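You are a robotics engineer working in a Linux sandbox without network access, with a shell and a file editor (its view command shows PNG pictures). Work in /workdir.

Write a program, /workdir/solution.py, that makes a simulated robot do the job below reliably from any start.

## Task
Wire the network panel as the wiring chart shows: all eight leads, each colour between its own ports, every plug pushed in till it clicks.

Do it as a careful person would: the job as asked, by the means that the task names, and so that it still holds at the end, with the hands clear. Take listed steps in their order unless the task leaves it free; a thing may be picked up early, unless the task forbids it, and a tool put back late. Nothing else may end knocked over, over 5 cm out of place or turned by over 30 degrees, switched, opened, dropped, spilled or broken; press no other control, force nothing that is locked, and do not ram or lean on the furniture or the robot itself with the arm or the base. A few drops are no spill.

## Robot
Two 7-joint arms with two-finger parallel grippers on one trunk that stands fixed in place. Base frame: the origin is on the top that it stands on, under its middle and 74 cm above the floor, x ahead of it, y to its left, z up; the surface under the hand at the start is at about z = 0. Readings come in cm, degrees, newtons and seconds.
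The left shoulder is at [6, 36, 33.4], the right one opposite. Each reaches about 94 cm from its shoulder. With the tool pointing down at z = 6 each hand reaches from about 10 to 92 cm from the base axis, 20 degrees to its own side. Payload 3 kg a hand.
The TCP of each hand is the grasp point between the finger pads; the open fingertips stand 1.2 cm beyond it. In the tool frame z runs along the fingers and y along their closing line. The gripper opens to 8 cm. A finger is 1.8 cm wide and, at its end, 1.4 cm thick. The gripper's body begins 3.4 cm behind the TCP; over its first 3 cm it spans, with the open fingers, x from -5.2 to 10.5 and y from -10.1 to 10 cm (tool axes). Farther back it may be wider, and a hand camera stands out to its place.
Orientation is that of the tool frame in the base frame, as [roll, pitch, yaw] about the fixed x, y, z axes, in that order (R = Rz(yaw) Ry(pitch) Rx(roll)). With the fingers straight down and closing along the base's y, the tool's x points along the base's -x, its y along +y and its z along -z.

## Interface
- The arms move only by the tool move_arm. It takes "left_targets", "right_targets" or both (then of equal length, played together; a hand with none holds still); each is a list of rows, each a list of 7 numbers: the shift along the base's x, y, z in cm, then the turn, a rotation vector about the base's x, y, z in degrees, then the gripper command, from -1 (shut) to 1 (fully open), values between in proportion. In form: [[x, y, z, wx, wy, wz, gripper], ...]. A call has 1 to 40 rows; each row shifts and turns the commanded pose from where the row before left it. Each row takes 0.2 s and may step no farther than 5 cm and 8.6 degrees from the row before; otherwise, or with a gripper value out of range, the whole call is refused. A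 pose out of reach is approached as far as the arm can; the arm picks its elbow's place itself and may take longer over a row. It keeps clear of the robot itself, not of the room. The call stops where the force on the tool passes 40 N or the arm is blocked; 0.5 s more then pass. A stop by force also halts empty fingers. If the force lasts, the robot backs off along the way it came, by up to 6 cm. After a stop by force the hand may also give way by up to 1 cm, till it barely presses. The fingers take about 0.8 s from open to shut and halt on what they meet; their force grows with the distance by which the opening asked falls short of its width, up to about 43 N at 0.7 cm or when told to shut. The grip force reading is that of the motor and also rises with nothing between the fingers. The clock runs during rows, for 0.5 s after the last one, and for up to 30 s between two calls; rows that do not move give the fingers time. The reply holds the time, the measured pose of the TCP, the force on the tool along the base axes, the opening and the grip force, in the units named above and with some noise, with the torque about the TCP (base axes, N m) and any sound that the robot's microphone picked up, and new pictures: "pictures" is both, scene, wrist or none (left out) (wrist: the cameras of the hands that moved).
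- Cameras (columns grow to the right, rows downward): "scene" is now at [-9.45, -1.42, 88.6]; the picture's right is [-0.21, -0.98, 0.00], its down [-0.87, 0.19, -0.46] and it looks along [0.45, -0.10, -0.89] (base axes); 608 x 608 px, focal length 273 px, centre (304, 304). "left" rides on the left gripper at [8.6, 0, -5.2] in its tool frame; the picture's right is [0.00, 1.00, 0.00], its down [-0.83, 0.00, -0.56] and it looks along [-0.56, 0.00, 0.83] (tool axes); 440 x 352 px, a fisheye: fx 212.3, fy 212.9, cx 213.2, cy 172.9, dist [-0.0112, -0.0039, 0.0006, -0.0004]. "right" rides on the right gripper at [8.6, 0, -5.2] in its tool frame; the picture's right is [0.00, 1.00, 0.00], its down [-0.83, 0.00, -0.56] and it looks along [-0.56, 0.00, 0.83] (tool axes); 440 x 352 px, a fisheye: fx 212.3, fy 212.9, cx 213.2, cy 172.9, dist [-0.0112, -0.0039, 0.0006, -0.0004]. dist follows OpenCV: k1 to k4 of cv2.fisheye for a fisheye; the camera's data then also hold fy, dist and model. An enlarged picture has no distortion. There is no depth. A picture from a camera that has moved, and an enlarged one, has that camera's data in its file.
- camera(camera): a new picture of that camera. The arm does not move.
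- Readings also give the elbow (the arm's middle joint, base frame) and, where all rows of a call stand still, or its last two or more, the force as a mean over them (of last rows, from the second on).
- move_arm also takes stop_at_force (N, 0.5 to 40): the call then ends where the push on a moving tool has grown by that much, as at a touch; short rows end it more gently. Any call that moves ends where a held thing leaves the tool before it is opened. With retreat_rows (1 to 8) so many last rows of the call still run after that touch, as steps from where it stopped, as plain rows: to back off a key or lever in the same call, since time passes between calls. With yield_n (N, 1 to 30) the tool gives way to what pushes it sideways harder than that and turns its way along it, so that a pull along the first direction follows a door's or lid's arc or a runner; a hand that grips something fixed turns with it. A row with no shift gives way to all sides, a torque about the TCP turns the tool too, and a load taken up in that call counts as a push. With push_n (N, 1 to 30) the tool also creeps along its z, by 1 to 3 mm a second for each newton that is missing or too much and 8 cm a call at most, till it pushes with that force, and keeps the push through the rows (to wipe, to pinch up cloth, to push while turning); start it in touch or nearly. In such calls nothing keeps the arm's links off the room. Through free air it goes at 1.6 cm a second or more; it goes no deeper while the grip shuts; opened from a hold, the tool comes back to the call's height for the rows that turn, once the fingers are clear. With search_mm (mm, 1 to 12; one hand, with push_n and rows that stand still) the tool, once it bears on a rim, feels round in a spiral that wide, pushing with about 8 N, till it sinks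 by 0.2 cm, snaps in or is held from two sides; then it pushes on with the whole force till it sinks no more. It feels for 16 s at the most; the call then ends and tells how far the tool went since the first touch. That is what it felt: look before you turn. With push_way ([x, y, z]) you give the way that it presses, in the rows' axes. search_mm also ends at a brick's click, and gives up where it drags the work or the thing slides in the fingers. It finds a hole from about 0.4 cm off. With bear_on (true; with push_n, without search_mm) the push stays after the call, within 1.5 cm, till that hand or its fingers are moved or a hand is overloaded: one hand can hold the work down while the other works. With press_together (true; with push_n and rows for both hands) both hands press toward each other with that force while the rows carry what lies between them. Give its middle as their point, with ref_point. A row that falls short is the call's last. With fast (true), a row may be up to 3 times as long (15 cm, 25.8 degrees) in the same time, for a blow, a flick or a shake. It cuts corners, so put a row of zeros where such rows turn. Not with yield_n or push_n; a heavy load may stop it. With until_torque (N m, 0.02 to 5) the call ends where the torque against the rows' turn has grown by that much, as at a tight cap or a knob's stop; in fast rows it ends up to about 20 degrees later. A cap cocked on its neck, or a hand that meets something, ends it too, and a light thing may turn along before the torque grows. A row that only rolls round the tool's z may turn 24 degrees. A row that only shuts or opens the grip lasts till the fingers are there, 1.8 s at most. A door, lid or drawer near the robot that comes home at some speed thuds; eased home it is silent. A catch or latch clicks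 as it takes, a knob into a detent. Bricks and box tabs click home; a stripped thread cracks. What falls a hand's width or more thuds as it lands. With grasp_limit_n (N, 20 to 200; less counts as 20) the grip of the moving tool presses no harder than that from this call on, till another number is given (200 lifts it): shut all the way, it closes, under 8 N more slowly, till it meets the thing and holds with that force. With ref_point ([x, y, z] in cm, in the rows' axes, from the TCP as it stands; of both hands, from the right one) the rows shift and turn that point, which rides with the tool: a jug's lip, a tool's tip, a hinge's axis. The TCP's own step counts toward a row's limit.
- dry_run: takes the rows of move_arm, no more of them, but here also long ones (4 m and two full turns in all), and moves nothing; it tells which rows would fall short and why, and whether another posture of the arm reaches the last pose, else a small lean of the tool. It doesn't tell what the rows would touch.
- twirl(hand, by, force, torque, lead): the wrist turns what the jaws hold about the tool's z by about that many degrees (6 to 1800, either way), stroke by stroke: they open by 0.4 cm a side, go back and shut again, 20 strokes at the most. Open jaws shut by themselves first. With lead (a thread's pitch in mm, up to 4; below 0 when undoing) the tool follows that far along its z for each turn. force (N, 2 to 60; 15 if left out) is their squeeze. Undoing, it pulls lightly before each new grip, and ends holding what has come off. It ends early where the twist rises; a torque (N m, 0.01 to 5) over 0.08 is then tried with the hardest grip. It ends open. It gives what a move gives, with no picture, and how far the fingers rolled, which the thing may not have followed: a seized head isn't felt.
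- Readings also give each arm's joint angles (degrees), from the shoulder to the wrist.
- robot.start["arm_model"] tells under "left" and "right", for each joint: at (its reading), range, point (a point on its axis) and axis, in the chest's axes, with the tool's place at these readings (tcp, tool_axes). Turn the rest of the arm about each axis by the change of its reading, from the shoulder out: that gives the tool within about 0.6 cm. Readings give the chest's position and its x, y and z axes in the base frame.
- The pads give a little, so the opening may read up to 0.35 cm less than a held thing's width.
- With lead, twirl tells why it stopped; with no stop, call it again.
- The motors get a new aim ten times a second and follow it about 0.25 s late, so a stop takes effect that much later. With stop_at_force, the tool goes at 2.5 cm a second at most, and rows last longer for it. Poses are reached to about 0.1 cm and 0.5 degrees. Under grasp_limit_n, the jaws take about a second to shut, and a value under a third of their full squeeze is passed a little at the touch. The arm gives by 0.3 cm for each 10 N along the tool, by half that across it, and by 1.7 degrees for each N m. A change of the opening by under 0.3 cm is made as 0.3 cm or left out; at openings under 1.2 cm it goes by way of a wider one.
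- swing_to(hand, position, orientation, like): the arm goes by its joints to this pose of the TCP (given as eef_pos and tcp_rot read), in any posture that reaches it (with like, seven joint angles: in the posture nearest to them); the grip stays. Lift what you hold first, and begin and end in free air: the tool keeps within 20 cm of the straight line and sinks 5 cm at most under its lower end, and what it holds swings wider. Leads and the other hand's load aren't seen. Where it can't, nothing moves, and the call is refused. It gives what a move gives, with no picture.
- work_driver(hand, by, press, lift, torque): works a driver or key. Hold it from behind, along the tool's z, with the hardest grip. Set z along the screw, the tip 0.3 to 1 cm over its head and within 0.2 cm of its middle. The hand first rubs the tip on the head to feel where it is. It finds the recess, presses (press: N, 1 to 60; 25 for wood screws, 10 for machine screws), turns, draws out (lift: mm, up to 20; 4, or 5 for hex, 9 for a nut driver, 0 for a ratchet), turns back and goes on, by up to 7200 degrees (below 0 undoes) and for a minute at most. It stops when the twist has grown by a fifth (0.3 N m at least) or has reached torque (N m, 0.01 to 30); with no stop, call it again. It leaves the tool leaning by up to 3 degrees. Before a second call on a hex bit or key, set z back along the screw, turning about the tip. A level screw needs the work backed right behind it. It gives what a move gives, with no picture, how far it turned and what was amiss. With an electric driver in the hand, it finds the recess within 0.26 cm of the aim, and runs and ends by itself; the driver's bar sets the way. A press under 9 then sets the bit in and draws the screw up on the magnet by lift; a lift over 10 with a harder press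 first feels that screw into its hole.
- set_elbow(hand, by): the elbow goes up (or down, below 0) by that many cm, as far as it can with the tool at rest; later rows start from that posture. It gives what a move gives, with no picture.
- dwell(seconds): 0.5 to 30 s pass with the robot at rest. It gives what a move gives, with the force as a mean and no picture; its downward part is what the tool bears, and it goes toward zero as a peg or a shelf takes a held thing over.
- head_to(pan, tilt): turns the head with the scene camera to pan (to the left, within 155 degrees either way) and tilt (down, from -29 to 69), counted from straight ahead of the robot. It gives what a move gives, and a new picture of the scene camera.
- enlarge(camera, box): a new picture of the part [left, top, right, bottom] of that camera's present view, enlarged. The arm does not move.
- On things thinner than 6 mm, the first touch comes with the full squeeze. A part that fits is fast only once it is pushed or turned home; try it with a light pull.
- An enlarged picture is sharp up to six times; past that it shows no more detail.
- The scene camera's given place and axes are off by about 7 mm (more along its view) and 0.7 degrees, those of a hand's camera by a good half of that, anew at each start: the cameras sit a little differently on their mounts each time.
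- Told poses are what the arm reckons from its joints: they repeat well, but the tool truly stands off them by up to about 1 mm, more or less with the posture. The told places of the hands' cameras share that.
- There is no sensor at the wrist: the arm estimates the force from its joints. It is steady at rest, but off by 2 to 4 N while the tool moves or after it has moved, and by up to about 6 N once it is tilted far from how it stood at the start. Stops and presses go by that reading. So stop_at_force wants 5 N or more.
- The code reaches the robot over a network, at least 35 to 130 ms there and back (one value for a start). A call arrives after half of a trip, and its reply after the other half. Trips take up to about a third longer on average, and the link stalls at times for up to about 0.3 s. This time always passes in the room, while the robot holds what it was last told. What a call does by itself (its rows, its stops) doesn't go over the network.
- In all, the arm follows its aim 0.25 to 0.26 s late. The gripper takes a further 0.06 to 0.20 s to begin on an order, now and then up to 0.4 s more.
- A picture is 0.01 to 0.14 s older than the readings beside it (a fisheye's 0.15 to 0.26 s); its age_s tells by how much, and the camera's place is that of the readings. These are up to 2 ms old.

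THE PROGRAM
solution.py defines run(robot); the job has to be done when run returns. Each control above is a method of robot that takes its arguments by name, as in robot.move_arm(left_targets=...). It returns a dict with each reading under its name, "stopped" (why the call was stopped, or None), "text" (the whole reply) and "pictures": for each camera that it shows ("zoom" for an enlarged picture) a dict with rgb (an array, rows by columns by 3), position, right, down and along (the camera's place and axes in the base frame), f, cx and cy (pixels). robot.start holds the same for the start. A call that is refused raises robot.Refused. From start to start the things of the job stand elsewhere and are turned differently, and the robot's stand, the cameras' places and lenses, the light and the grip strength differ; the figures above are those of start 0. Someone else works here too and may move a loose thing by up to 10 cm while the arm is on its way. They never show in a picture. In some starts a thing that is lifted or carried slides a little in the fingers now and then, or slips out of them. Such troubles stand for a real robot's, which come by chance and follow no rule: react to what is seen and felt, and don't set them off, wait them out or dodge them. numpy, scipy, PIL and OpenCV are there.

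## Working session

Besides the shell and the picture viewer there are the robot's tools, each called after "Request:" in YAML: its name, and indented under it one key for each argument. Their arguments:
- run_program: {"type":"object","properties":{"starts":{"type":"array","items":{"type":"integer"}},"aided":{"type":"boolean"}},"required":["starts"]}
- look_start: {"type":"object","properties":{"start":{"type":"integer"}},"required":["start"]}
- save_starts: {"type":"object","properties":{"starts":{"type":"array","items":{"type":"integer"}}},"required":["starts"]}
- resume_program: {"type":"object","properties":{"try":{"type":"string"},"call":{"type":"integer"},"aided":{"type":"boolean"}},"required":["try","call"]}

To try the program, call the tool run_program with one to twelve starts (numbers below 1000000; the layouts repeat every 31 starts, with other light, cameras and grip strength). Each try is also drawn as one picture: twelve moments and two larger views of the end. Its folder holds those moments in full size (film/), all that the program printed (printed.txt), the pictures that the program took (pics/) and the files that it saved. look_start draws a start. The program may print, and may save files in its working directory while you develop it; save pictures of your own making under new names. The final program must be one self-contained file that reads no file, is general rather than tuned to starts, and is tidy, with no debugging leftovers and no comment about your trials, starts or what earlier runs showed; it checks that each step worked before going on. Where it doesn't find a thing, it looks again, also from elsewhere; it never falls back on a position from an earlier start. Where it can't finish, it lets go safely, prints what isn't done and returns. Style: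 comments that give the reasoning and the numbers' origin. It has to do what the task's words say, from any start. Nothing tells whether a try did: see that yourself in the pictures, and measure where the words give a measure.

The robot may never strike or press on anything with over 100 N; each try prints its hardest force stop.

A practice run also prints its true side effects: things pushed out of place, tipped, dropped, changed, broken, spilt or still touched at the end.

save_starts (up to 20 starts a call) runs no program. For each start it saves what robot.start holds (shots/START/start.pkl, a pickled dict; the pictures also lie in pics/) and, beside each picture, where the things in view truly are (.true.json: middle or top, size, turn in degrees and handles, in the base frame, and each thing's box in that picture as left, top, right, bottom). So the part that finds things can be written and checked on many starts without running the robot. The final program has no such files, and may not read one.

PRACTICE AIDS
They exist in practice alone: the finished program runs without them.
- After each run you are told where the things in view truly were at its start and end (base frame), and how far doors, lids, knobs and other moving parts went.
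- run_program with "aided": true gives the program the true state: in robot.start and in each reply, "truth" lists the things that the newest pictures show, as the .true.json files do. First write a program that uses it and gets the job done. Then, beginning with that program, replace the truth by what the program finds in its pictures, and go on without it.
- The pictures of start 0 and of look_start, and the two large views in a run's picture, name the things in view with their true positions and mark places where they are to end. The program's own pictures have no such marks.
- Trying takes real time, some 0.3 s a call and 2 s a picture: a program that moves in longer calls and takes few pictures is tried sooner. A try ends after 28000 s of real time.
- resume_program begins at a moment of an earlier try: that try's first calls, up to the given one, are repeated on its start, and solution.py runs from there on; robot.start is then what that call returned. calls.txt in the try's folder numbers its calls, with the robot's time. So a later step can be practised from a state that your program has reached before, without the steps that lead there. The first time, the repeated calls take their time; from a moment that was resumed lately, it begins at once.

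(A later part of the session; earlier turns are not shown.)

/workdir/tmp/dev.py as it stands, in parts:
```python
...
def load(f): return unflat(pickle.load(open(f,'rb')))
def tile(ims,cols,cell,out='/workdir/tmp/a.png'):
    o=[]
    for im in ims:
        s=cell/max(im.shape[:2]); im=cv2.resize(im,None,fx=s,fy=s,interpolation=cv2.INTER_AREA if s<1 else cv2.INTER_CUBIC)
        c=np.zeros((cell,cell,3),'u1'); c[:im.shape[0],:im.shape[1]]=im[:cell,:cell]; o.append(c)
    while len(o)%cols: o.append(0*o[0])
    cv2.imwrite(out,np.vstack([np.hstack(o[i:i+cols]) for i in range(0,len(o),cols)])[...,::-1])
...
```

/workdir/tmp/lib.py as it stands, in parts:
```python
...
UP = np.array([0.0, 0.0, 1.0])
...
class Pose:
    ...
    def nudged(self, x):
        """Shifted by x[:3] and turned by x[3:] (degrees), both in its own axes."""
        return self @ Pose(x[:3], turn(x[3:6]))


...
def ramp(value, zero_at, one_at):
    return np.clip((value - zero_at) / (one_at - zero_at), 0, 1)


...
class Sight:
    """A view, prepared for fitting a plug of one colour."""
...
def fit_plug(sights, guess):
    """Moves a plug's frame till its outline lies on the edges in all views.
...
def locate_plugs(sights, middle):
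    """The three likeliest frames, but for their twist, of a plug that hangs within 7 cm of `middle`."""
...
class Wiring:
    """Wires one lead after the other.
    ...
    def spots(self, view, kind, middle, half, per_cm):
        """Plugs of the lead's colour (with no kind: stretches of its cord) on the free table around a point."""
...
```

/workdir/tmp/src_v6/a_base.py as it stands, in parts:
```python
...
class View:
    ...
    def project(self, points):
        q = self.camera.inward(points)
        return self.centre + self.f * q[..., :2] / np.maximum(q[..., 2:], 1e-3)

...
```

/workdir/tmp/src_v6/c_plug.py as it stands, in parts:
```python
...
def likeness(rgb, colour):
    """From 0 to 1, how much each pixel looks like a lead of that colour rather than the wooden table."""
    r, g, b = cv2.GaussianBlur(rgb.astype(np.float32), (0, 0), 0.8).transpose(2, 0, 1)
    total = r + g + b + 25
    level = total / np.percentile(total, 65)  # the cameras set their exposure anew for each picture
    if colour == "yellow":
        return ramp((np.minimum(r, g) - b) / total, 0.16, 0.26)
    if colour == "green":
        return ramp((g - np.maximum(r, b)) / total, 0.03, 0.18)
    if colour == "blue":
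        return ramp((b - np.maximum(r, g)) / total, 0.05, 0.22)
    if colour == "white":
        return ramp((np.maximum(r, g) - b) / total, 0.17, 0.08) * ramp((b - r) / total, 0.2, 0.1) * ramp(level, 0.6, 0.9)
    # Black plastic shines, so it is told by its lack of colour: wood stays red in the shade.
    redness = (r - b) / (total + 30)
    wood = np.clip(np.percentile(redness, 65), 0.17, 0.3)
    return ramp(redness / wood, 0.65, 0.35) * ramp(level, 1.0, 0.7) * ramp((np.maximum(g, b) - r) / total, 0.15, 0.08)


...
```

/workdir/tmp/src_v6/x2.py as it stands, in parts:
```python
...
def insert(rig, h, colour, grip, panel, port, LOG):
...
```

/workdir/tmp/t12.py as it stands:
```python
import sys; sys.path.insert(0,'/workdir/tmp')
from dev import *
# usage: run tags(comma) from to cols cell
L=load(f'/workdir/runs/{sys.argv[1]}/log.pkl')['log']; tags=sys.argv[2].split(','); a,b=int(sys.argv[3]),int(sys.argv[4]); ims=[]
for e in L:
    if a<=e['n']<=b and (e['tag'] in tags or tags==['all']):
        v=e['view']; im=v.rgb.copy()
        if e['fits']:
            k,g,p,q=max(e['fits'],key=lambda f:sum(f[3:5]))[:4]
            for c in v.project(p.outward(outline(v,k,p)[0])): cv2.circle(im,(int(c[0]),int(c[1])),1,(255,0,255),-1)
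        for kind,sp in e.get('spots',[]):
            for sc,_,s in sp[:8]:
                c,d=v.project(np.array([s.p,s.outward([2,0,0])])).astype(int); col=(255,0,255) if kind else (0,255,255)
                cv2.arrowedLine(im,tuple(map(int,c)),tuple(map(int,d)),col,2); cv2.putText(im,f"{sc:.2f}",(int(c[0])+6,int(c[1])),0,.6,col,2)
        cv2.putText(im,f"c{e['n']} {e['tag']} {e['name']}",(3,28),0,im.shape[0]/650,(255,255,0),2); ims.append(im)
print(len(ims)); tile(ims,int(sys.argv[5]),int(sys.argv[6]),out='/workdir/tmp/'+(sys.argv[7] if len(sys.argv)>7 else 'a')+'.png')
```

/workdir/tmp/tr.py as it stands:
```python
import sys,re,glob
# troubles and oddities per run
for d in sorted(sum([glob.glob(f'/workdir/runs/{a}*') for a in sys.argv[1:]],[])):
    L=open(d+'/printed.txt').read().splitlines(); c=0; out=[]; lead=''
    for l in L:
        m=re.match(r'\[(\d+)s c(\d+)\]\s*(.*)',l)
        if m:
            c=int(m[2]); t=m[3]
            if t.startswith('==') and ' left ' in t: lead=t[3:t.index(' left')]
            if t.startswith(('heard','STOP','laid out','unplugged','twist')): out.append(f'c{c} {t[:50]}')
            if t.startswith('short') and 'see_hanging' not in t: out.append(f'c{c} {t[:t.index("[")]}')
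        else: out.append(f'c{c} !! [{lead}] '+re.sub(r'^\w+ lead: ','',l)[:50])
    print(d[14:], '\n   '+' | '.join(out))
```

```bash
cd /workdir; python tmp/tr.py 039; grep -c SNAP runs/039*/printed.txt
```

```text
039_start103 
   c540 !! [SUPPLY D] all eight leads are plugged in
039_start104 
   c78 !! [THERMOSTAT USB] the plug sits badly in the fingers | c573 !! [SUPPLY D] all eight leads are plugged in
039_start105 
   c544 !! [SUPPLY D] all eight leads are plugged in
039_start108 
   c64 twist 0 > 15 cost 2.8 | c546 !! [SUPPLY D] all eight leads are plugged in
039_start127 
   c256 !! [ROUTER LAN 1] the plug could only be gripped askew | c273 twist 60 > -15 cost 4.9 | c591 !! [SUPPLY D] all eight leads are plugged in
039_start143 
   c227 STOP stopped in row 12 (left hand): the force on t | c227 short grip_lying left  | c227 !! [ROUTER LAN 1] the fingers closed to 0.0 cm | c562 !! [SUPPLY D] all eight leads are plugged in
runs/039_start103/printed.txt:16
runs/039_start104/printed.txt:16
runs/039_start105/printed.txt:16
runs/039_start108/printed.txt:16
runs/039_start127/printed.txt:16
runs/039_start143/printed.txt:16
```

View /workdir/runs/039_start127/film.png

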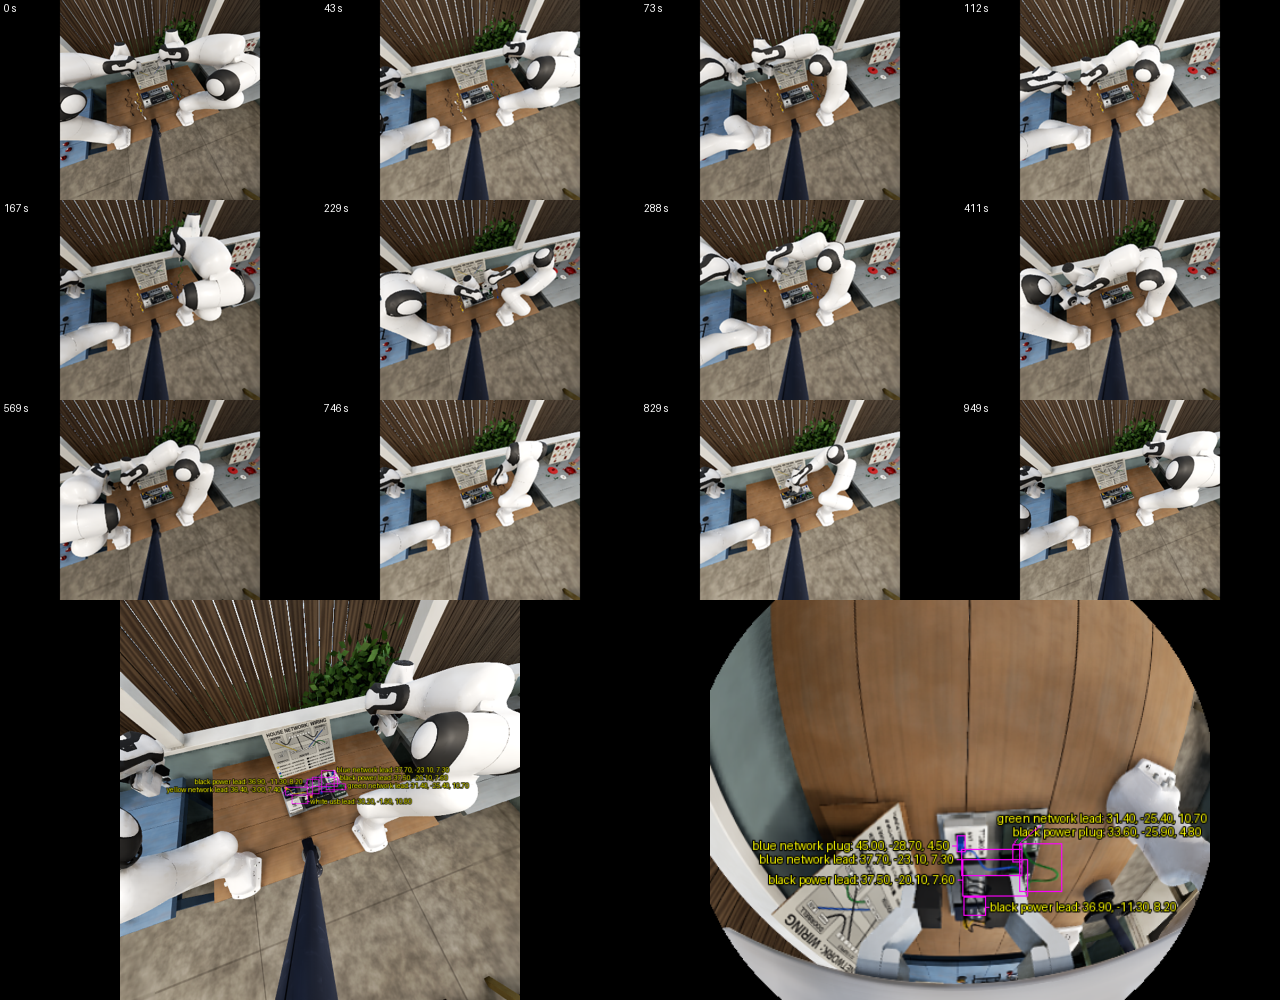

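```bash
cd /workdir && grep -H "STOP" runs/0[1-3]*/printed.txt | grep -v "force on" | cut -c6-170 | head -30; echo; grep -H -E "heard.*(thud|land|fall)" runs/*/printed.txt | cut -c6-120 | head -30; ls runs | awk -F_start '{print $2}' | sort -n | uniq | tr '\n' ' '
```

```text
019_start5/printed.txt:[350s c217] STOP stopped in row 17 (left hand): the held thing left the tool; the commanded pose is now the measured one
021_start33/printed.txt:[80s c51] STOP stopped in row 6 (left hand): the arm was blocked (arm near the other arm); the commanded pose is now the meas
021_start33/printed.txt:[107s c75] STOP stopped in row 7 (left hand): the arm was blocked (arm near the other arm); the commanded pose is now the meas
021_start33/printed.txt:[110s c78] STOP stopped in row 7 (left hand): the arm was blocked (arm near the other arm); the commanded pose is now the meas
021_start34/printed.txt:[326s c187] STOP stopped in row 6 (left hand): the arm was blocked (arm near the other arm); the commanded pose is now the meas
021_start34/printed.txt:[330s c190] STOP stopped in row 8 (left hand): the arm was blocked (arm near the other arm); the commanded pose is now the meas
021_start34/printed.txt:[333s c193] STOP stopped in row 8 (left hand): the arm was blocked (arm near the other arm); the commanded pose is now the meas
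021_start34/printed.txt:[337s c196] STOP stopped in row 7 (left hand): the arm was blocked (arm near the other arm); the commanded pose is now the meas
021_start34/printed.txt:[340s c199] STOP stopped in row 7 (left hand): the arm was blocked (arm near the other arm); the commanded pose is now the meas
021_start34/printed.txt:[343s c202] STOP stopped in row 7 (left hand): the arm was blocked (arm near the other arm); the commanded pose is now the meas
021_start34/printed.txt:[346s c205] STOP stopped in row 6 (left hand): the arm was blocked (arm near the other arm); the commanded pose is now the meas
021_start34/printed.txt:[350s c208] STOP stopped in row 6 (left hand): the arm was blocked (arm near the other arm); the commanded pose is now the meas
021_start34/printed.txt:[353s c211] STOP stopped in row 6 (left hand): the arm was blocked (arm near the other arm); the commanded pose is now the meas
021_start34/printed.txt:[715s c416] STOP stopped in row 6 (left hand): the arm was blocked (arm near the other arm); the commanded pose is now the meas
021_start34/printed.txt:[719s c419] STOP stopped in row 8 (left hand): the arm was blocked (arm near the other arm); the commanded pose is now the meas
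021_start34/printed.txt:[722s c422] STOP stopped in row 7 (left hand): the arm was blocked (arm near the other arm); the commanded pose is now the meas
021_start34/printed.txt:[726s c425] STOP stopped in row 7 (left hand): the arm was blocked (arm near the other arm); the commanded pose is now the meas
021_start34/printed.txt:[729s c428] STOP stopped in row 7 (left hand): the arm was blocked (arm near the other arm); the commanded pose is now the meas
021_start34/printed.txt:[732s c431] STOP stopped in row 7 (left hand): the arm was blocked (arm near the other arm); the commanded pose is now the meas
021_start34/printed.txt:[736s c434] STOP stopped in row 7 (left hand): the arm was blocked (arm near the other arm); the commanded pose is now the meas
021_start34/printed.txt:[739s c437] STOP stopped in row 7 (left hand): the arm was blocked (arm near the other arm); the commanded pose is now the meas
021_start34/printed.txt:[742s c440] STOP stopped in row 7 (left hand): the arm was blocked (arm near the other arm); the commanded pose is now the meas
021_start34/printed.txt:[746s c443] STOP stopped in row 7 (left hand): the arm was blocked (arm near the other arm); the commanded pose is now the meas
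021_start34/printed.txt:[995s c615] STOP stopped in row 6 (left hand): the arm was blocked (arm near the other arm); the commanded pose is now the meas
021_start34/printed.txt:[999s c618] STOP stopped in row 8 (left hand): the arm was blocked (arm near the other arm); the commanded pose is now the meas
021_start34/printed.txt:[1002s c621] STOP stopped in row 8 (left hand): the arm was blocked (arm near the other arm); the commanded pose is now the meas
021_start34/printed.txt:[1006s c624] STOP stopped in row 7 (left hand): the arm was blocked (arm near the other arm); the commanded pose is now the meas
021_start34/printed.txt:[1009s c627] STOP stopped in row 7 (left hand): the arm was blocked (arm near the other arm); the commanded pose is now the meas
021_start34/printed.txt:[1012s c630] STOP stopped in row 7 (left hand): the arm was blocked (arm near the other arm); the commanded pose is now the meas
021_start34/printed.txt:[1016s c633] STOP stopped in row 7 (left hand): the arm was blocked (arm near the other arm); the commanded pose is now the meas

019_start5/printed.txt:[350s c217] heard: thud, thud
019_start5/printed.txt:[350s c217]   text: left joints allow a turn about the tool's z of: [240.0, -200.0] | heard:
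021_start33/printed.txt:[121s c84] heard: thud
021_start34/printed.txt:[364s c217] heard: thud
021_start34/printed.txt:[756s c449] heard: thud, thud
021_start34/printed.txt:[1037s c648] heard: thud, thud
021_start34/printed.txt:[1321s c863] heard: thud, thud
021_start36/printed.txt:[660s c341] heard: thud
021_start36/printed.txt:[700s c370] heard: thud
021_start36/printed.txt:[701s c371] heard: thud, thud
021_start38/printed.txt:[121s c84] heard: thud, thud
021_start38/printed.txt:[591s c362] heard: thud
021_start38/printed.txt:[836s c519] heard: thud
022_start38/printed.txt:[56s c38] heard: thud
023_start62/printed.txt:[876s c623] heard: thud, thud
025_start107/printed.txt:[1027s c664] heard: thud
026_start100/printed.txt:[819s c523] heard: thud
026_start100/printed.txt:[1274s c854] heard: thud
0 1 2 3 5 7 13 31 32 33 34 35 36 37 38 39 40 41 42 43 44 45 46 62 63 66 68 75 76 79 80 93 95 96 98 100 101 102 103 104 105 106 107 108 109 110 112 127 143 
```

```bash
cd /workdir && python tmp/lg.py 039_start143 215 240 | cut -c1-900; python tmp/lg.py 039_start104 50 110 | cut -c1-900; python tmp/t12.py 039_start143 all 215 240 4 440
```

```text
panel [0.01 0.02] 0.0 chart [21.8 0.8] | 
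343s == ROUTER LAN 1 L lan 0 | == DOORBELL LAN R lan across -90 | short grip_lying L [26.7 -25.9 1.3] | c227 !! the fingers closed to 0.0 cm
gR(0.41,-2.08) 0.77 | c71 hang L [-0.9 0.5 6.4] ax[-2. -16.] hd-85 [(6, 0.71, 0.87, 0.11), (6, 0.7, 0.85, 0.04)] | plan c0.3 hd91 roll12 gap12  | gL(-0.13,-1.6) 0.82 | c78 !! the plug sits badly in the fingers | c92 hang L [-1. -0.7 6.1] ax[-2. -19.] hd-84 [(6, 0.73, 0.85, 0.06)] | plan c0.5 hd100 roll-16 gap12  | gL(-0.19,-1.75) 0.83 | gL(-0.15,-1.78) 0.84 | port [0.05 0.03] | p20 d0.91 t0 SNAP[0.04 0.01]
10
```

View /workdir/tmp/a.png

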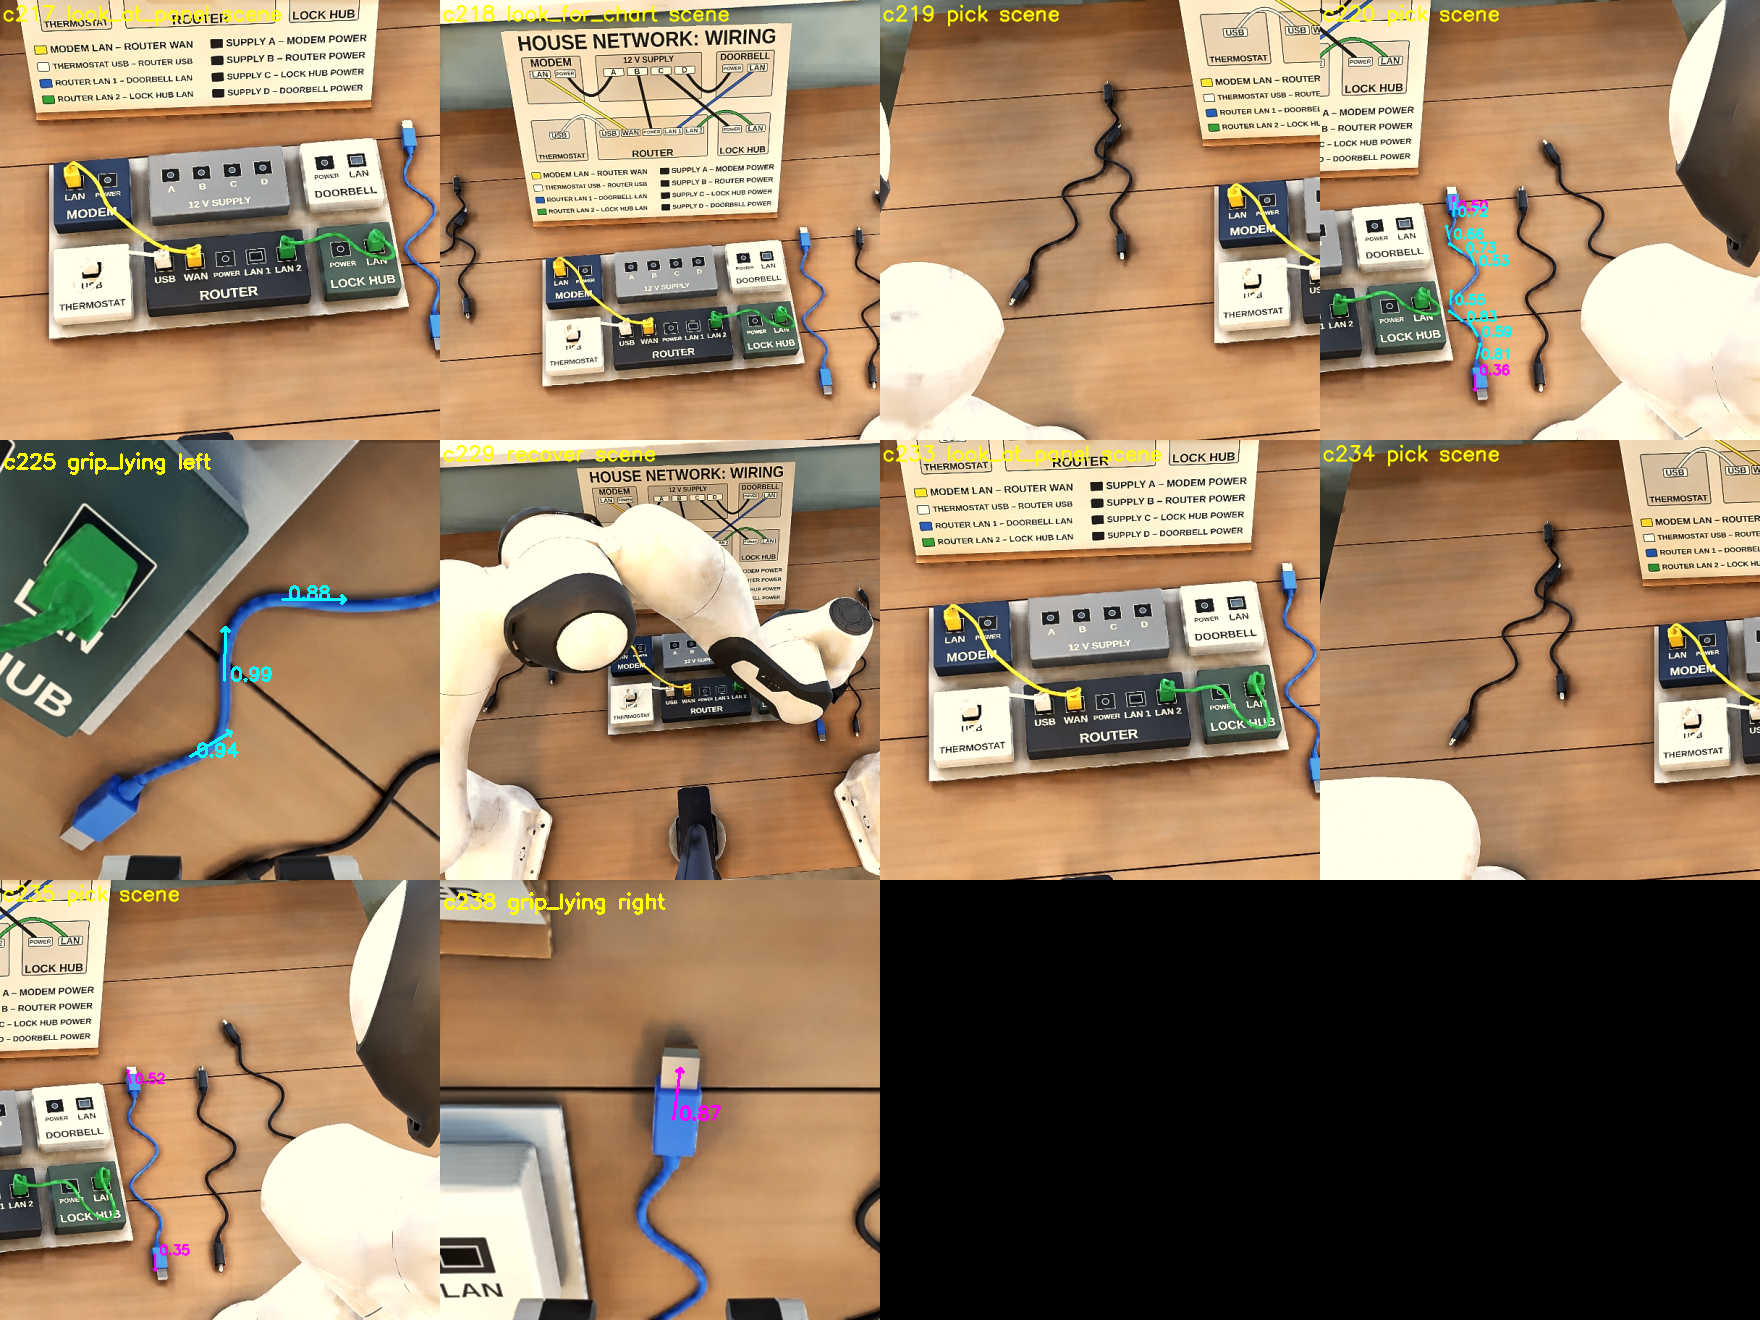

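```bash
cd /workdir && cat tmp/dev.py; cat > tmp/t45.py <<'E'
import sys,glob,pickle; sys.path.insert(0,'/workdir/tmp')
from dev import *
import collections
S=collections.defaultdict(list); keep=[]
for d in sorted(glob.glob('/workdir/runs/02[5-8]*')+glob.glob('/workdir/runs/039*')):
    try: D=load(d+'/log.pkl')
    except Exception as e: continue
    L=D['log']; picks=[e for e in L if e['tag']=='pick']
    for a,b in zip(picks[::2],picks[1::2]):
        sc=sorted([s[0] for e in (a,b) for k,sp in e.get('spots',[]) if k for s in sp],reverse=True)+[0,0]
        S[a['colour']].append((round(sc[0],2),round(sc[1],2),d[14:],a['n']))
        keep.append((d[14:],a['colour'],[dict(view=e['view'],point=e['point'],spots=e.get('spots'),n=e['n']) for e in (a,b)]))
for c,v in S.items():
    v.sort(); print(c,len(v),'median',np.median([x[0] for x in v]),v[:5])
E
python tmp/t45.py
```

```text
import sys, pickle, glob, importlib, numpy as np, cv2
sys.path.insert(0,'/workdir')
import types
S=types.ModuleType('S'); src=''.join(open(f).read() for f in sorted(glob.glob('/workdir/src/[a-w]_*.py'))); open('/workdir/tmp/lib.py','w').write(src)
sys.path.insert(0,'/workdir/tmp'); import lib as S
from lib import *
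def unflat(o):
    if isinstance(o,dict):
        d={k:unflat(v) for k,v in o.items() if k!='_'}
        if '_' in o:
            c=getattr(S,o['_']); x=c.__new__(c); x.__dict__.update(d); return x
        return d
    if isinstance(o,list): return [unflat(v) for v in o]
    return o
def load(f): return unflat(pickle.load(open(f,'rb')))
def tile(ims,cols,cell,out='/workdir/tmp/a.png'):
    o=[]
    for im in ims:
        s=cell/max(im.shape[:2]); im=cv2.resize(im,None,fx=s,fy=s,interpolation=cv2.INTER_AREA if s<1 else cv2.INTER_CUBIC)
        c=np.zeros((cell,cell,3),'u1'); c[:im.shape[0],:im.shape[1]]=im[:cell,:cell]; o.append(c)
    while len(o)%cols: o.append(0*o[0])
    cv2.imwrite(out,np.vstack([np.hstack(o[i:i+cols]) for i in range(0,len(o),cols)])[...,::-1])
def draw(view,kind,plug,half=3.2,size=330,src=None):
    c=view.project(plug.outward([0,0,-1.1])); k=view.f/np.linalg.norm(plug.p-view.camera.p); s=size/(2*half*k)
    M=np.array([[s,0,size/2-s*c[0]],[0,s,size/2-s*c[1]]]); im=cv2.warpAffine(view.rgb if src is None else src,M,(size,size),flags=cv2.INTER_CUBIC)
    p,n,t=outline(view,kind,plug)
    for q in view.project(plug.outward(p))@M[:,:2].T+M[:,2]: cv2.circle(im,(int(round(q[0])),int(round(q[1]))),0,(255,0,255),2)
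    return im
def descr(p):
    z=p.R[:,2]; return f"{p.p.round(2)} axis {np.degrees(z[:2]).round(1)} twist {wrap(heading_of(p.R[:,1]),180):.1f}"
white 18 median 0.98 [(0.94, 0.93, '025_start93', 28), (0.96, 0.93, '025_start110', 28), (0.96, 0.96, '025_start106', 29), (0.97, 0.93, '039_start143', 28), (0.97, 0.96, '028_start112', 28)]
green 18 median 0.93 [(0.84, 0, '025_start107', 124), (0.87, 0.33, '026_start101', 90), (0.88, 0.84, '039_start103', 91), (0.9, 0.89, '039_start105', 95), (0.91, 0.85, '039_start108', 101)]
yellow 19 median 0.92 [(0.76, 0.73, '026_start98', 150), (0.86, 0.67, '039_start143', 154), (0.88, 0.66, '026_start102', 161), (0.88, 0.67, '026_start102', 152), (0.89, 0.85, '039_start104', 183)]
blue 23 median 0.94 [(0.5, 0.36, '039_start143', 219), (0.52, 0.35, '039_start143', 234), (0.71, 0.71, '025_start106', 295), (0.85, 0.67, '026_start98', 363), (0.91, 0.3, '025_start106', 280)]
black 80 median 0.87 [(0.61, 0, '025_start110', 482), (0.62, 0, '025_start110', 491), (0.68, 0.53, '025_start110', 422), (0.73, 0.64, '025_start93', 339), (0.75, 0, '025_start93', 560)]
```

```bash
cd /workdir && cat > tmp/t46.py <<'E'
import sys; sys.path.insert(0,'/workdir/tmp')
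from dev import *
ims=[]
for run,n,col in (('039_start143',220,'blue'),('025_start106',296,'blue'),('025_start110',483,'black'),('025_start110',482,'black')):
    D=load(f'/workdir/runs/{run}/log.pkl'); e=[e for e in D['log'] if e['n']==n][0]; v=e['view']; print(run,D['state']['gains']['scene'].round(2),v.rgb.shape)
    sp=[s for k,p in e['spots'] if k for s in p]
    if not sp: continue
    lk=likeness(v.rgb,col)
    for s in sp[:2]:
        c=v.project(s[2].p).astype(int); sl=np.s_[max(c[1]-40,0):c[1]+40,max(c[0]-40,0):c[0]+40]
        print(round(s[0],2),v.rgb[c[1],c[0]],v.rgb[c[1],c[0]-12:c[0]+13:3].tolist())
        ims+=[v.rgb[sl],np.dstack([np.uint8(255*lk[sl])]*3)]
tile(ims,6,240)
E
python tmp/t46.py
```

```text
039_start143 [1.06 1.02 0.92] (608, 608, 3)
0.5 [ 34  94 187] [[114, 77, 49], [68, 55, 76], [26, 62, 141], [33, 87, 166], [34, 94, 187], [40, 103, 202], [24, 83, 178], [57, 78, 134], [137, 91, 61]]
0.36 [ 79 161 236] [[151, 106, 74], [117, 77, 52], [75, 62, 84], [32, 64, 143], [79, 161, 236], [82, 171, 236], [83, 174, 236], [82, 171, 236], [81, 171, 236]]
025_start106 [1.01 1.01 0.98] (608, 608, 3)
0.71 [ 66 128 231] [[0, 28, 110], [110, 177, 250], [63, 131, 230], [66, 130, 231], [66, 128, 231], [71, 136, 236], [68, 133, 235], [62, 129, 231], [80, 102, 166]]
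0.71 [ 85 151 250] [[104, 76, 50], [72, 52, 64], [42, 68, 161], [22, 66, 163], [85, 151, 250], [82, 151, 247], [86, 157, 250], [83, 150, 244], [15, 19, 49]]
025_start110 [1.09 1.05 0.88] (608, 608, 3)
0.61 [23 23 27] [[63, 40, 23], [44, 25, 15], [12, 7, 10], [13, 13, 17], [23, 23, 27], [21, 21, 27], [17, 16, 21], [85, 58, 39], [94, 64, 41]]
025_start110 [1.09 1.05 0.88] (608, 608, 3)Traceback (most recent call last):
  File "/workdir/tmp/t46.py", line 6, in <module>
    sp=[s for k,p in e['spots'] if k for s in p]
                     ~^^^^^^^^^
KeyError: 'spots'
```

View /workdir/tmp/a.png

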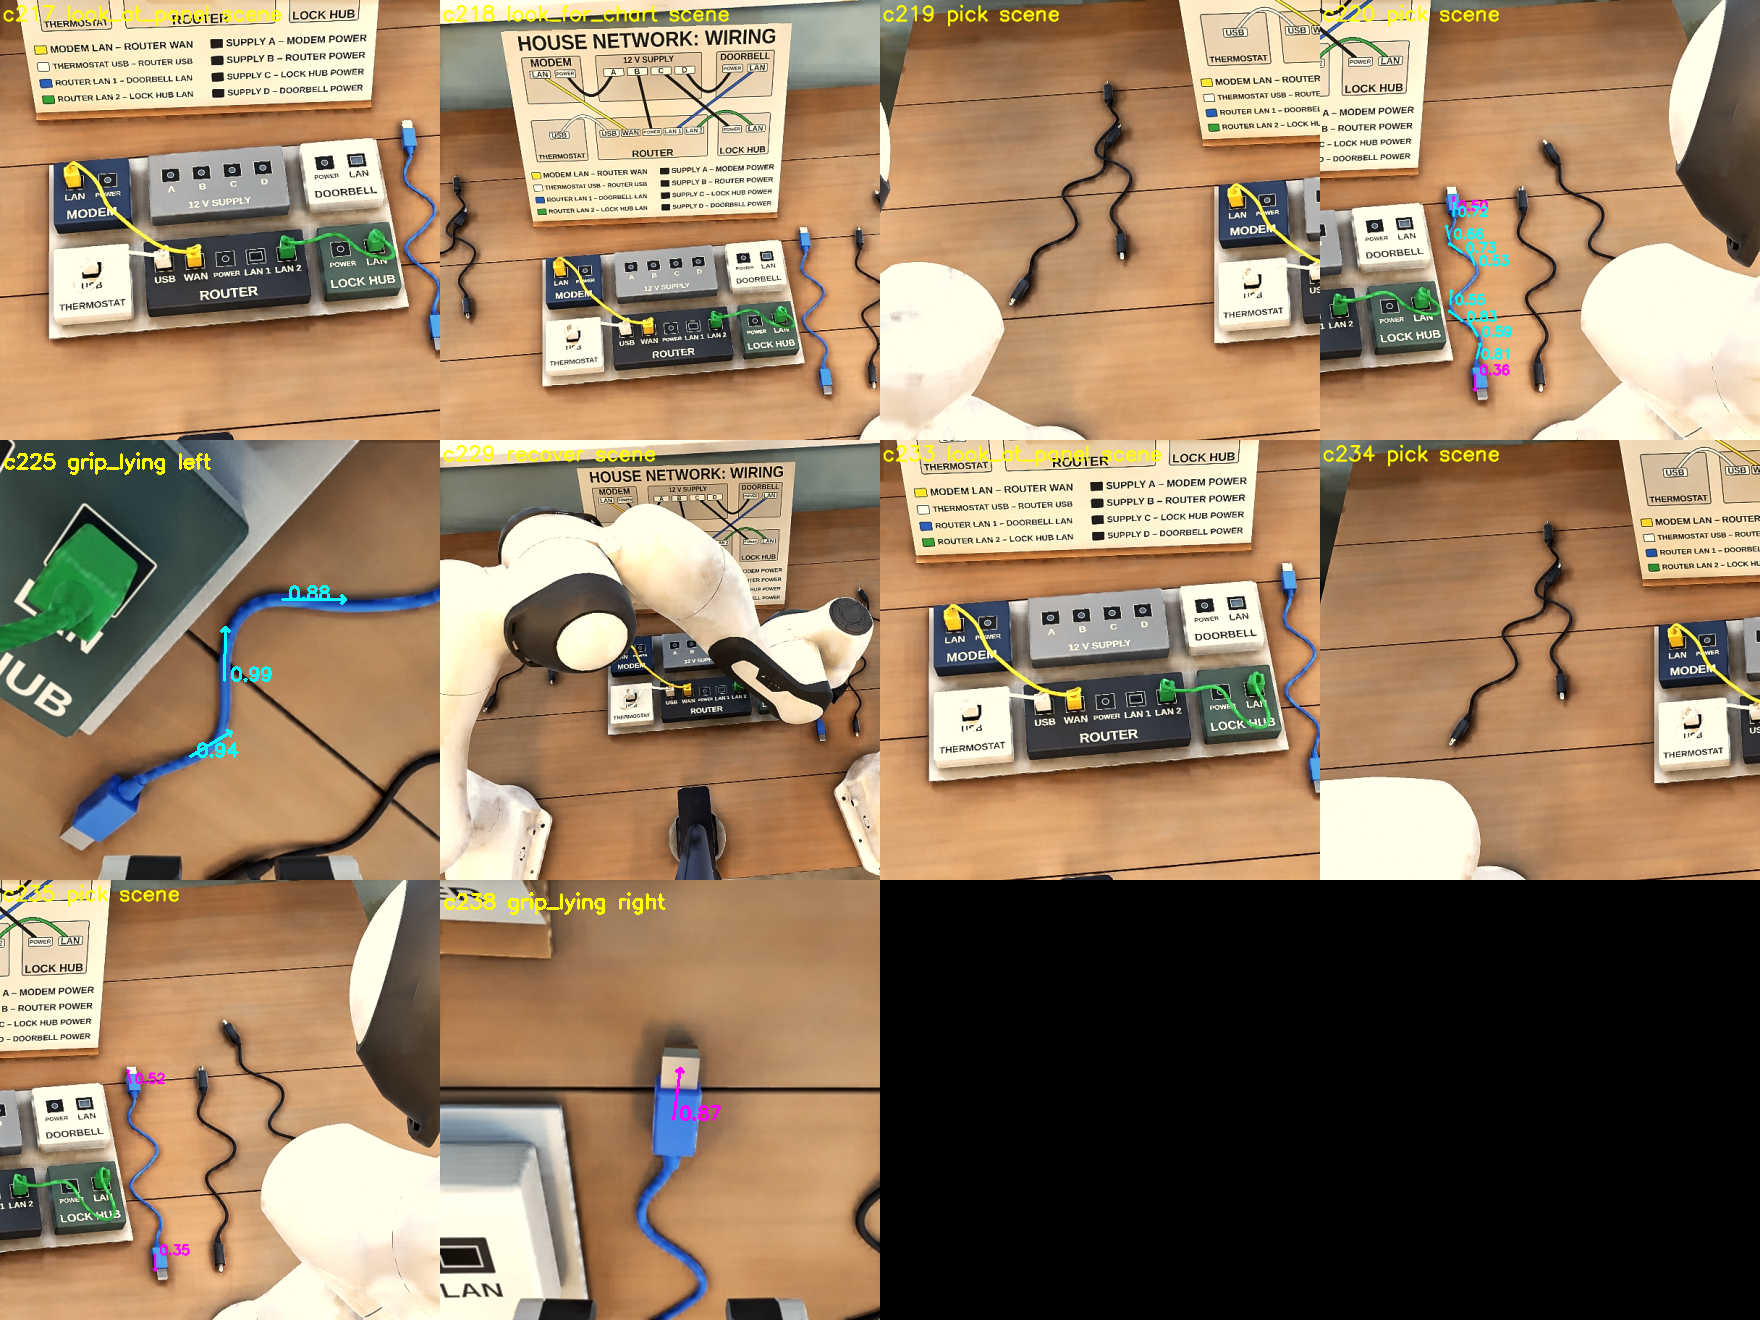

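```bash
cd /workdir && cat > tmp/t46.py <<'E'
import sys,glob; sys.path.insert(0,'/workdir/tmp')
from dev import *
import lib
old=lib.likeness
def new(rgb,colour):
    if colour!='blue': return old(rgb,colour)
    r, g, b = cv2.GaussianBlur(rgb.astype(np.float32), (0, 0), 0.8).transpose(2, 0, 1); total=r+g+b+25
    return ramp((b - np.maximum(r, (r + g) / 2)) / total, 0.07, 0.23)
class FR: pass
for d in sorted(glob.glob('/workdir/runs/02[5-8]*')+glob.glob('/workdir/runs/039*')):
    try: D=load(d+'/log.pkl')
    except Exception: continue
    if 'chart' not in D['state']: continue
    j=Wiring.__new__(Wiring); j.__dict__.update(D['state']); j.bare=(None,j.panel['left']); j.seated=set(); j.colour='blue'
    L=[e for e in D['log'] if e['colour']=='blue']; out=[]
    for i,e in enumerate(L):
        if e['tag'] in('pick','grip_lying') and any(k and s for k,s in e.get('spots',[])):
            r=[]
            for f in (old,new):
                lib.likeness=f; sp=j.spots(e['view'],'lan',e['point'],*((30,6) if e['tag']=='pick' else (3.5,10))); r.append('/'.join(f'{100*s[0]:.0f}' for s in sp[:3]))
            out.append(e['tag'][0]+' '+'>'.join(r))
        if e['tag']=='see_hanging' and 'plug' in e:
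            r=[]
            for f in (old,new):
                lib.likeness=f; sights=[Sight(x['view'],'blue','lan') for x in L[i-2:i+1]]
                loc=locate_plugs(sights,e['point']-2*UP)[0]
                p,b,t,m=max([fit_plug(sights,loc.nudged([0,0,0,0,0,tw])) for tw in range(0,180,30)],key=lambda f:f[1]+f[2]); r.append(f'{100*b:.0f}'+('!' if np.linalg.norm(p.p-e['plug'].p)>0.15 else ''))
            out.append('h '+'>'.join(r))
    print(d[14:],' | '.join(out),flush=True)
E
python tmp/t46.py
```

```text
025_start106 p 91/30>92/30 | p 71/71>88/74 | g 98>99 | p 93/88/38>95/93/39 | g 99>99 | h 67>67 | h 66>67 | h 76>75
025_start107 p 95>95 | g 98>98 | h 61>61 | h 59>61
025_start110 p 96/92>97/93 | g 96>96 | h 56>56 | h 66>66
025_start93 p 94/93>95/93 | g 74>85 | h 67>69 | h 67>66
026_start100 p 93>93 | g 88>96 | h 71>70 | h 69>68
026_start101 p 96/92>96/92 | g 94>96 | h 77>77 | h 66>65
026_start102 p 93/81>96/94 | g 94>94 | h 53>52 | h 66>65
026_start98 p 96/91>97/91 | g 92>96 | h 61>61 | h 66>66 | h 68>68 | h 67>67 | h 63>63 | h 66>66 | h 63>64 | h 67>66 | h 62>63 | p > | g 100>100 | h 70>70 | h 64>63
027_start98 p 96/92/30>96/93 | g 90>94 | h 69>70
028_start109 p 95>96 | g 90>95 | h 74>74 | h 61>59 | h 64>63
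028_start112 p 98/95>98/95 | g 93>94 | h 61>62 | h 62>62
028_start95 p 96/94>96/94/31 | g 77>87 | h 77>78 | h 65>64
028_start96 p 92/90>92/91 | g 94>94 | h 71>71 | h 66>63
039_start103 p 92/89>93/90 | g 77>94 | h 68>67 | h 65>65
039_start104 p 98/94>98/95 | g 91>95 | h 70>70 | h 67>66
039_start105 p 93/86>93/86 | g 67>81 | h 68>68 | h 71>70
039_start108 p 94/91>95/92 | g 80>93 | h 76>75 | h 58>58
039_start127 p 94/82>95/82 | g 88>94 | h 69>69 | h 62>62 | h 69>69 | h 68>71
039_start143 p 50/36>87/86 | p 52/35>90/86 | g 87>93 | h 60>60 | h 66>65
```

```bash
cd /workdir && python - <<'E'
s=open('src/c_plug.py').read()
s=s.replace("""        return ramp((b - np.maximum(r, g)) / total, 0.05, 0.22)
""","""        return ramp((b - np.maximum(r, (r + g) / 2)) / total, 0.07, 0.23)  # in bright light it clips to cyan
""")
open('src/c_plug.py','w').write(s)
E
grep -H "left the tool" runs/*/printed.txt | cut -c6-110; echo; for r in 019_start5:205:222 021_start36:330:375 021_start38:70:90 021_start38:355:365 021_start38:510:520 022_start38:28:42; do IFS=: read a b c <<< "$r"; echo "-- $a"; python tmp/lg.py $a $b $c 2>&1| cut -c1-520 | tr '\n' ' '; echo; done
```

```text
019_start5/printed.txt:[350s c217] STOP stopped in row 17 (left hand): the held thing left the tool; the 
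019_start5/printed.txt:[350s c217]   text: left joints allow a turn about the tool's z of: [240.0, -200.0
019_start5/printed.txt:black lead: stopped in row 17 (left hand): the held thing left the tool; the comma
021_start36/printed.txt:[280s c153] STOP stopped in row 18 (right hand): the held thing left the tool; th
021_start36/printed.txt:green lead: stopped in row 18 (right hand): the held thing left the tool; the com
021_start38/printed.txt:[275s c187] STOP stopped in row 11 (left hand): the held thing left the tool; the
021_start38/printed.txt:white lead: stopped in row 11 (left hand): the held thing left the tool; the comm
021_start38/printed.txt:[591s c362] STOP stopped in row 11 (right hand): the held thing left the tool; th
021_start38/printed.txt:white lead: stopped in row 11 (right hand): the held thing left the tool; the com
022_start38/printed.txt:[56s c38] STOP stopped in row 7 (right hand): the held thing left the tool; the c
022_start38/printed.txt:blue lead: stopped in row 7 (right hand): the held thing left the tool; the comma

-- 019_start5
no reach {'L': [31.0, 42.0, 1.0]} | no reach {'R': [31.0, 42.0, 1.0]} | no reach {'L': [31.0, 42.0, 1.0]} | no reach {'R': [31.0, 42.0, 1.0]} | no reach {'L': [35.0, 41.0, 1.0]} | no reach {'R': [35.0, 41.0, 1.0]} | c215 text: L joints allow a turn about the tool's z of: [180.0, - | short L [35.9 42.8 1.1] | c216 gripped L None [35.9 42.8 1.5] 0.24 [0.99, 0.96, 0.95] | c217 heard: thud, thud | c217 text: L joints allow a turn about the tool's z of: [240.0, - | short L [34. 41.4 30.] | c217 !! stopped in row 17 (L h 
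-- 021_start36
c333 the arm would meet the other arm; short by 2.7 cm and 5.0 de | short R [46.5 21.3 31.5] | c333 !! a hand fell short of its aim | laid out | c341 heard: thud | c350 gripped L lan lean 0 [49.6 57.8 1.6] 1.22 [(0.6, 0.0)] | c353 joint 2, 7 at its end (1 is at the shoulder); short by 0.3 c | short L [44. 35.5 37.] | short R [44. 13. 30.] | c353 !! a hand fell short of its aim | c358 joint 2, 7 at its end (1 is at the shoulder); short by 0.2 c | short L [44. 35.5 37.] | short R [44. 13. 30.] | c358 !! a hand fell s 705s == ROUTER LAN 1 L lan 7 | == DOORBELL LAN R lan across -84 | c374 !! no part of the lead lies where it can be gripped 
-- 021_start38
short L [44. 21. 18.] | short R [44. 10.5 34.] | c72 !! stopped in row 7 (L hand): the arm was blocked (arm near the other  | short L [44. 21. 18.] | short R [44. 10.5 34.] | c75 !! stopped in row 7 (L hand): the arm was blocked (arm near the other  | short L [44. 21. 18.] | short R [44. 10.5 34.] | c78 !! stopped in row 7 (L hand): the arm was blocked (arm near the other  | c84 heard: thud, thud |  125s == THERMOSTAT USB L usb 7 | == ROUTER USB R usb 7 
-- 021_start38
c360 gripped R None lean 0 [38.2 -44.1 1.4] 0.43 [(1.0, 0.03), (1.0, 0.01)] | c362 heard: thud | short R [38.2 -44.1 42.] | c362 !! stopped in row 11 (R hand): the held thing L the tool; the comm 
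-- 021_start38
short L [44. 21. 18.] | short R [44. 10.5 34.] | c510 !! stopped in row 6 (L hand): the arm was blocked (arm near the other  | short L [44. 21. 18.] | short R [44. 10.5 34.] | c513 !! stopped in row 6 (L hand): the arm was blocked (arm near the other  | c519 heard: thud 
-- 022_start38
c35 gripped R lan lean 0 [46.6 -37.8 1.6] 1.41 [(0.85, 0.29)] | no reach <genexpr> {'R': [39.0, -38.0, 42.0]} | c38 heard: thud | short lift R [38.6 -37.8 42.] | c38 !! stopped in row 7 (R hand): the held thing L the tool; the comma 
```

```bash
cd /workdir && ./mk
```

```text
(no output)
```

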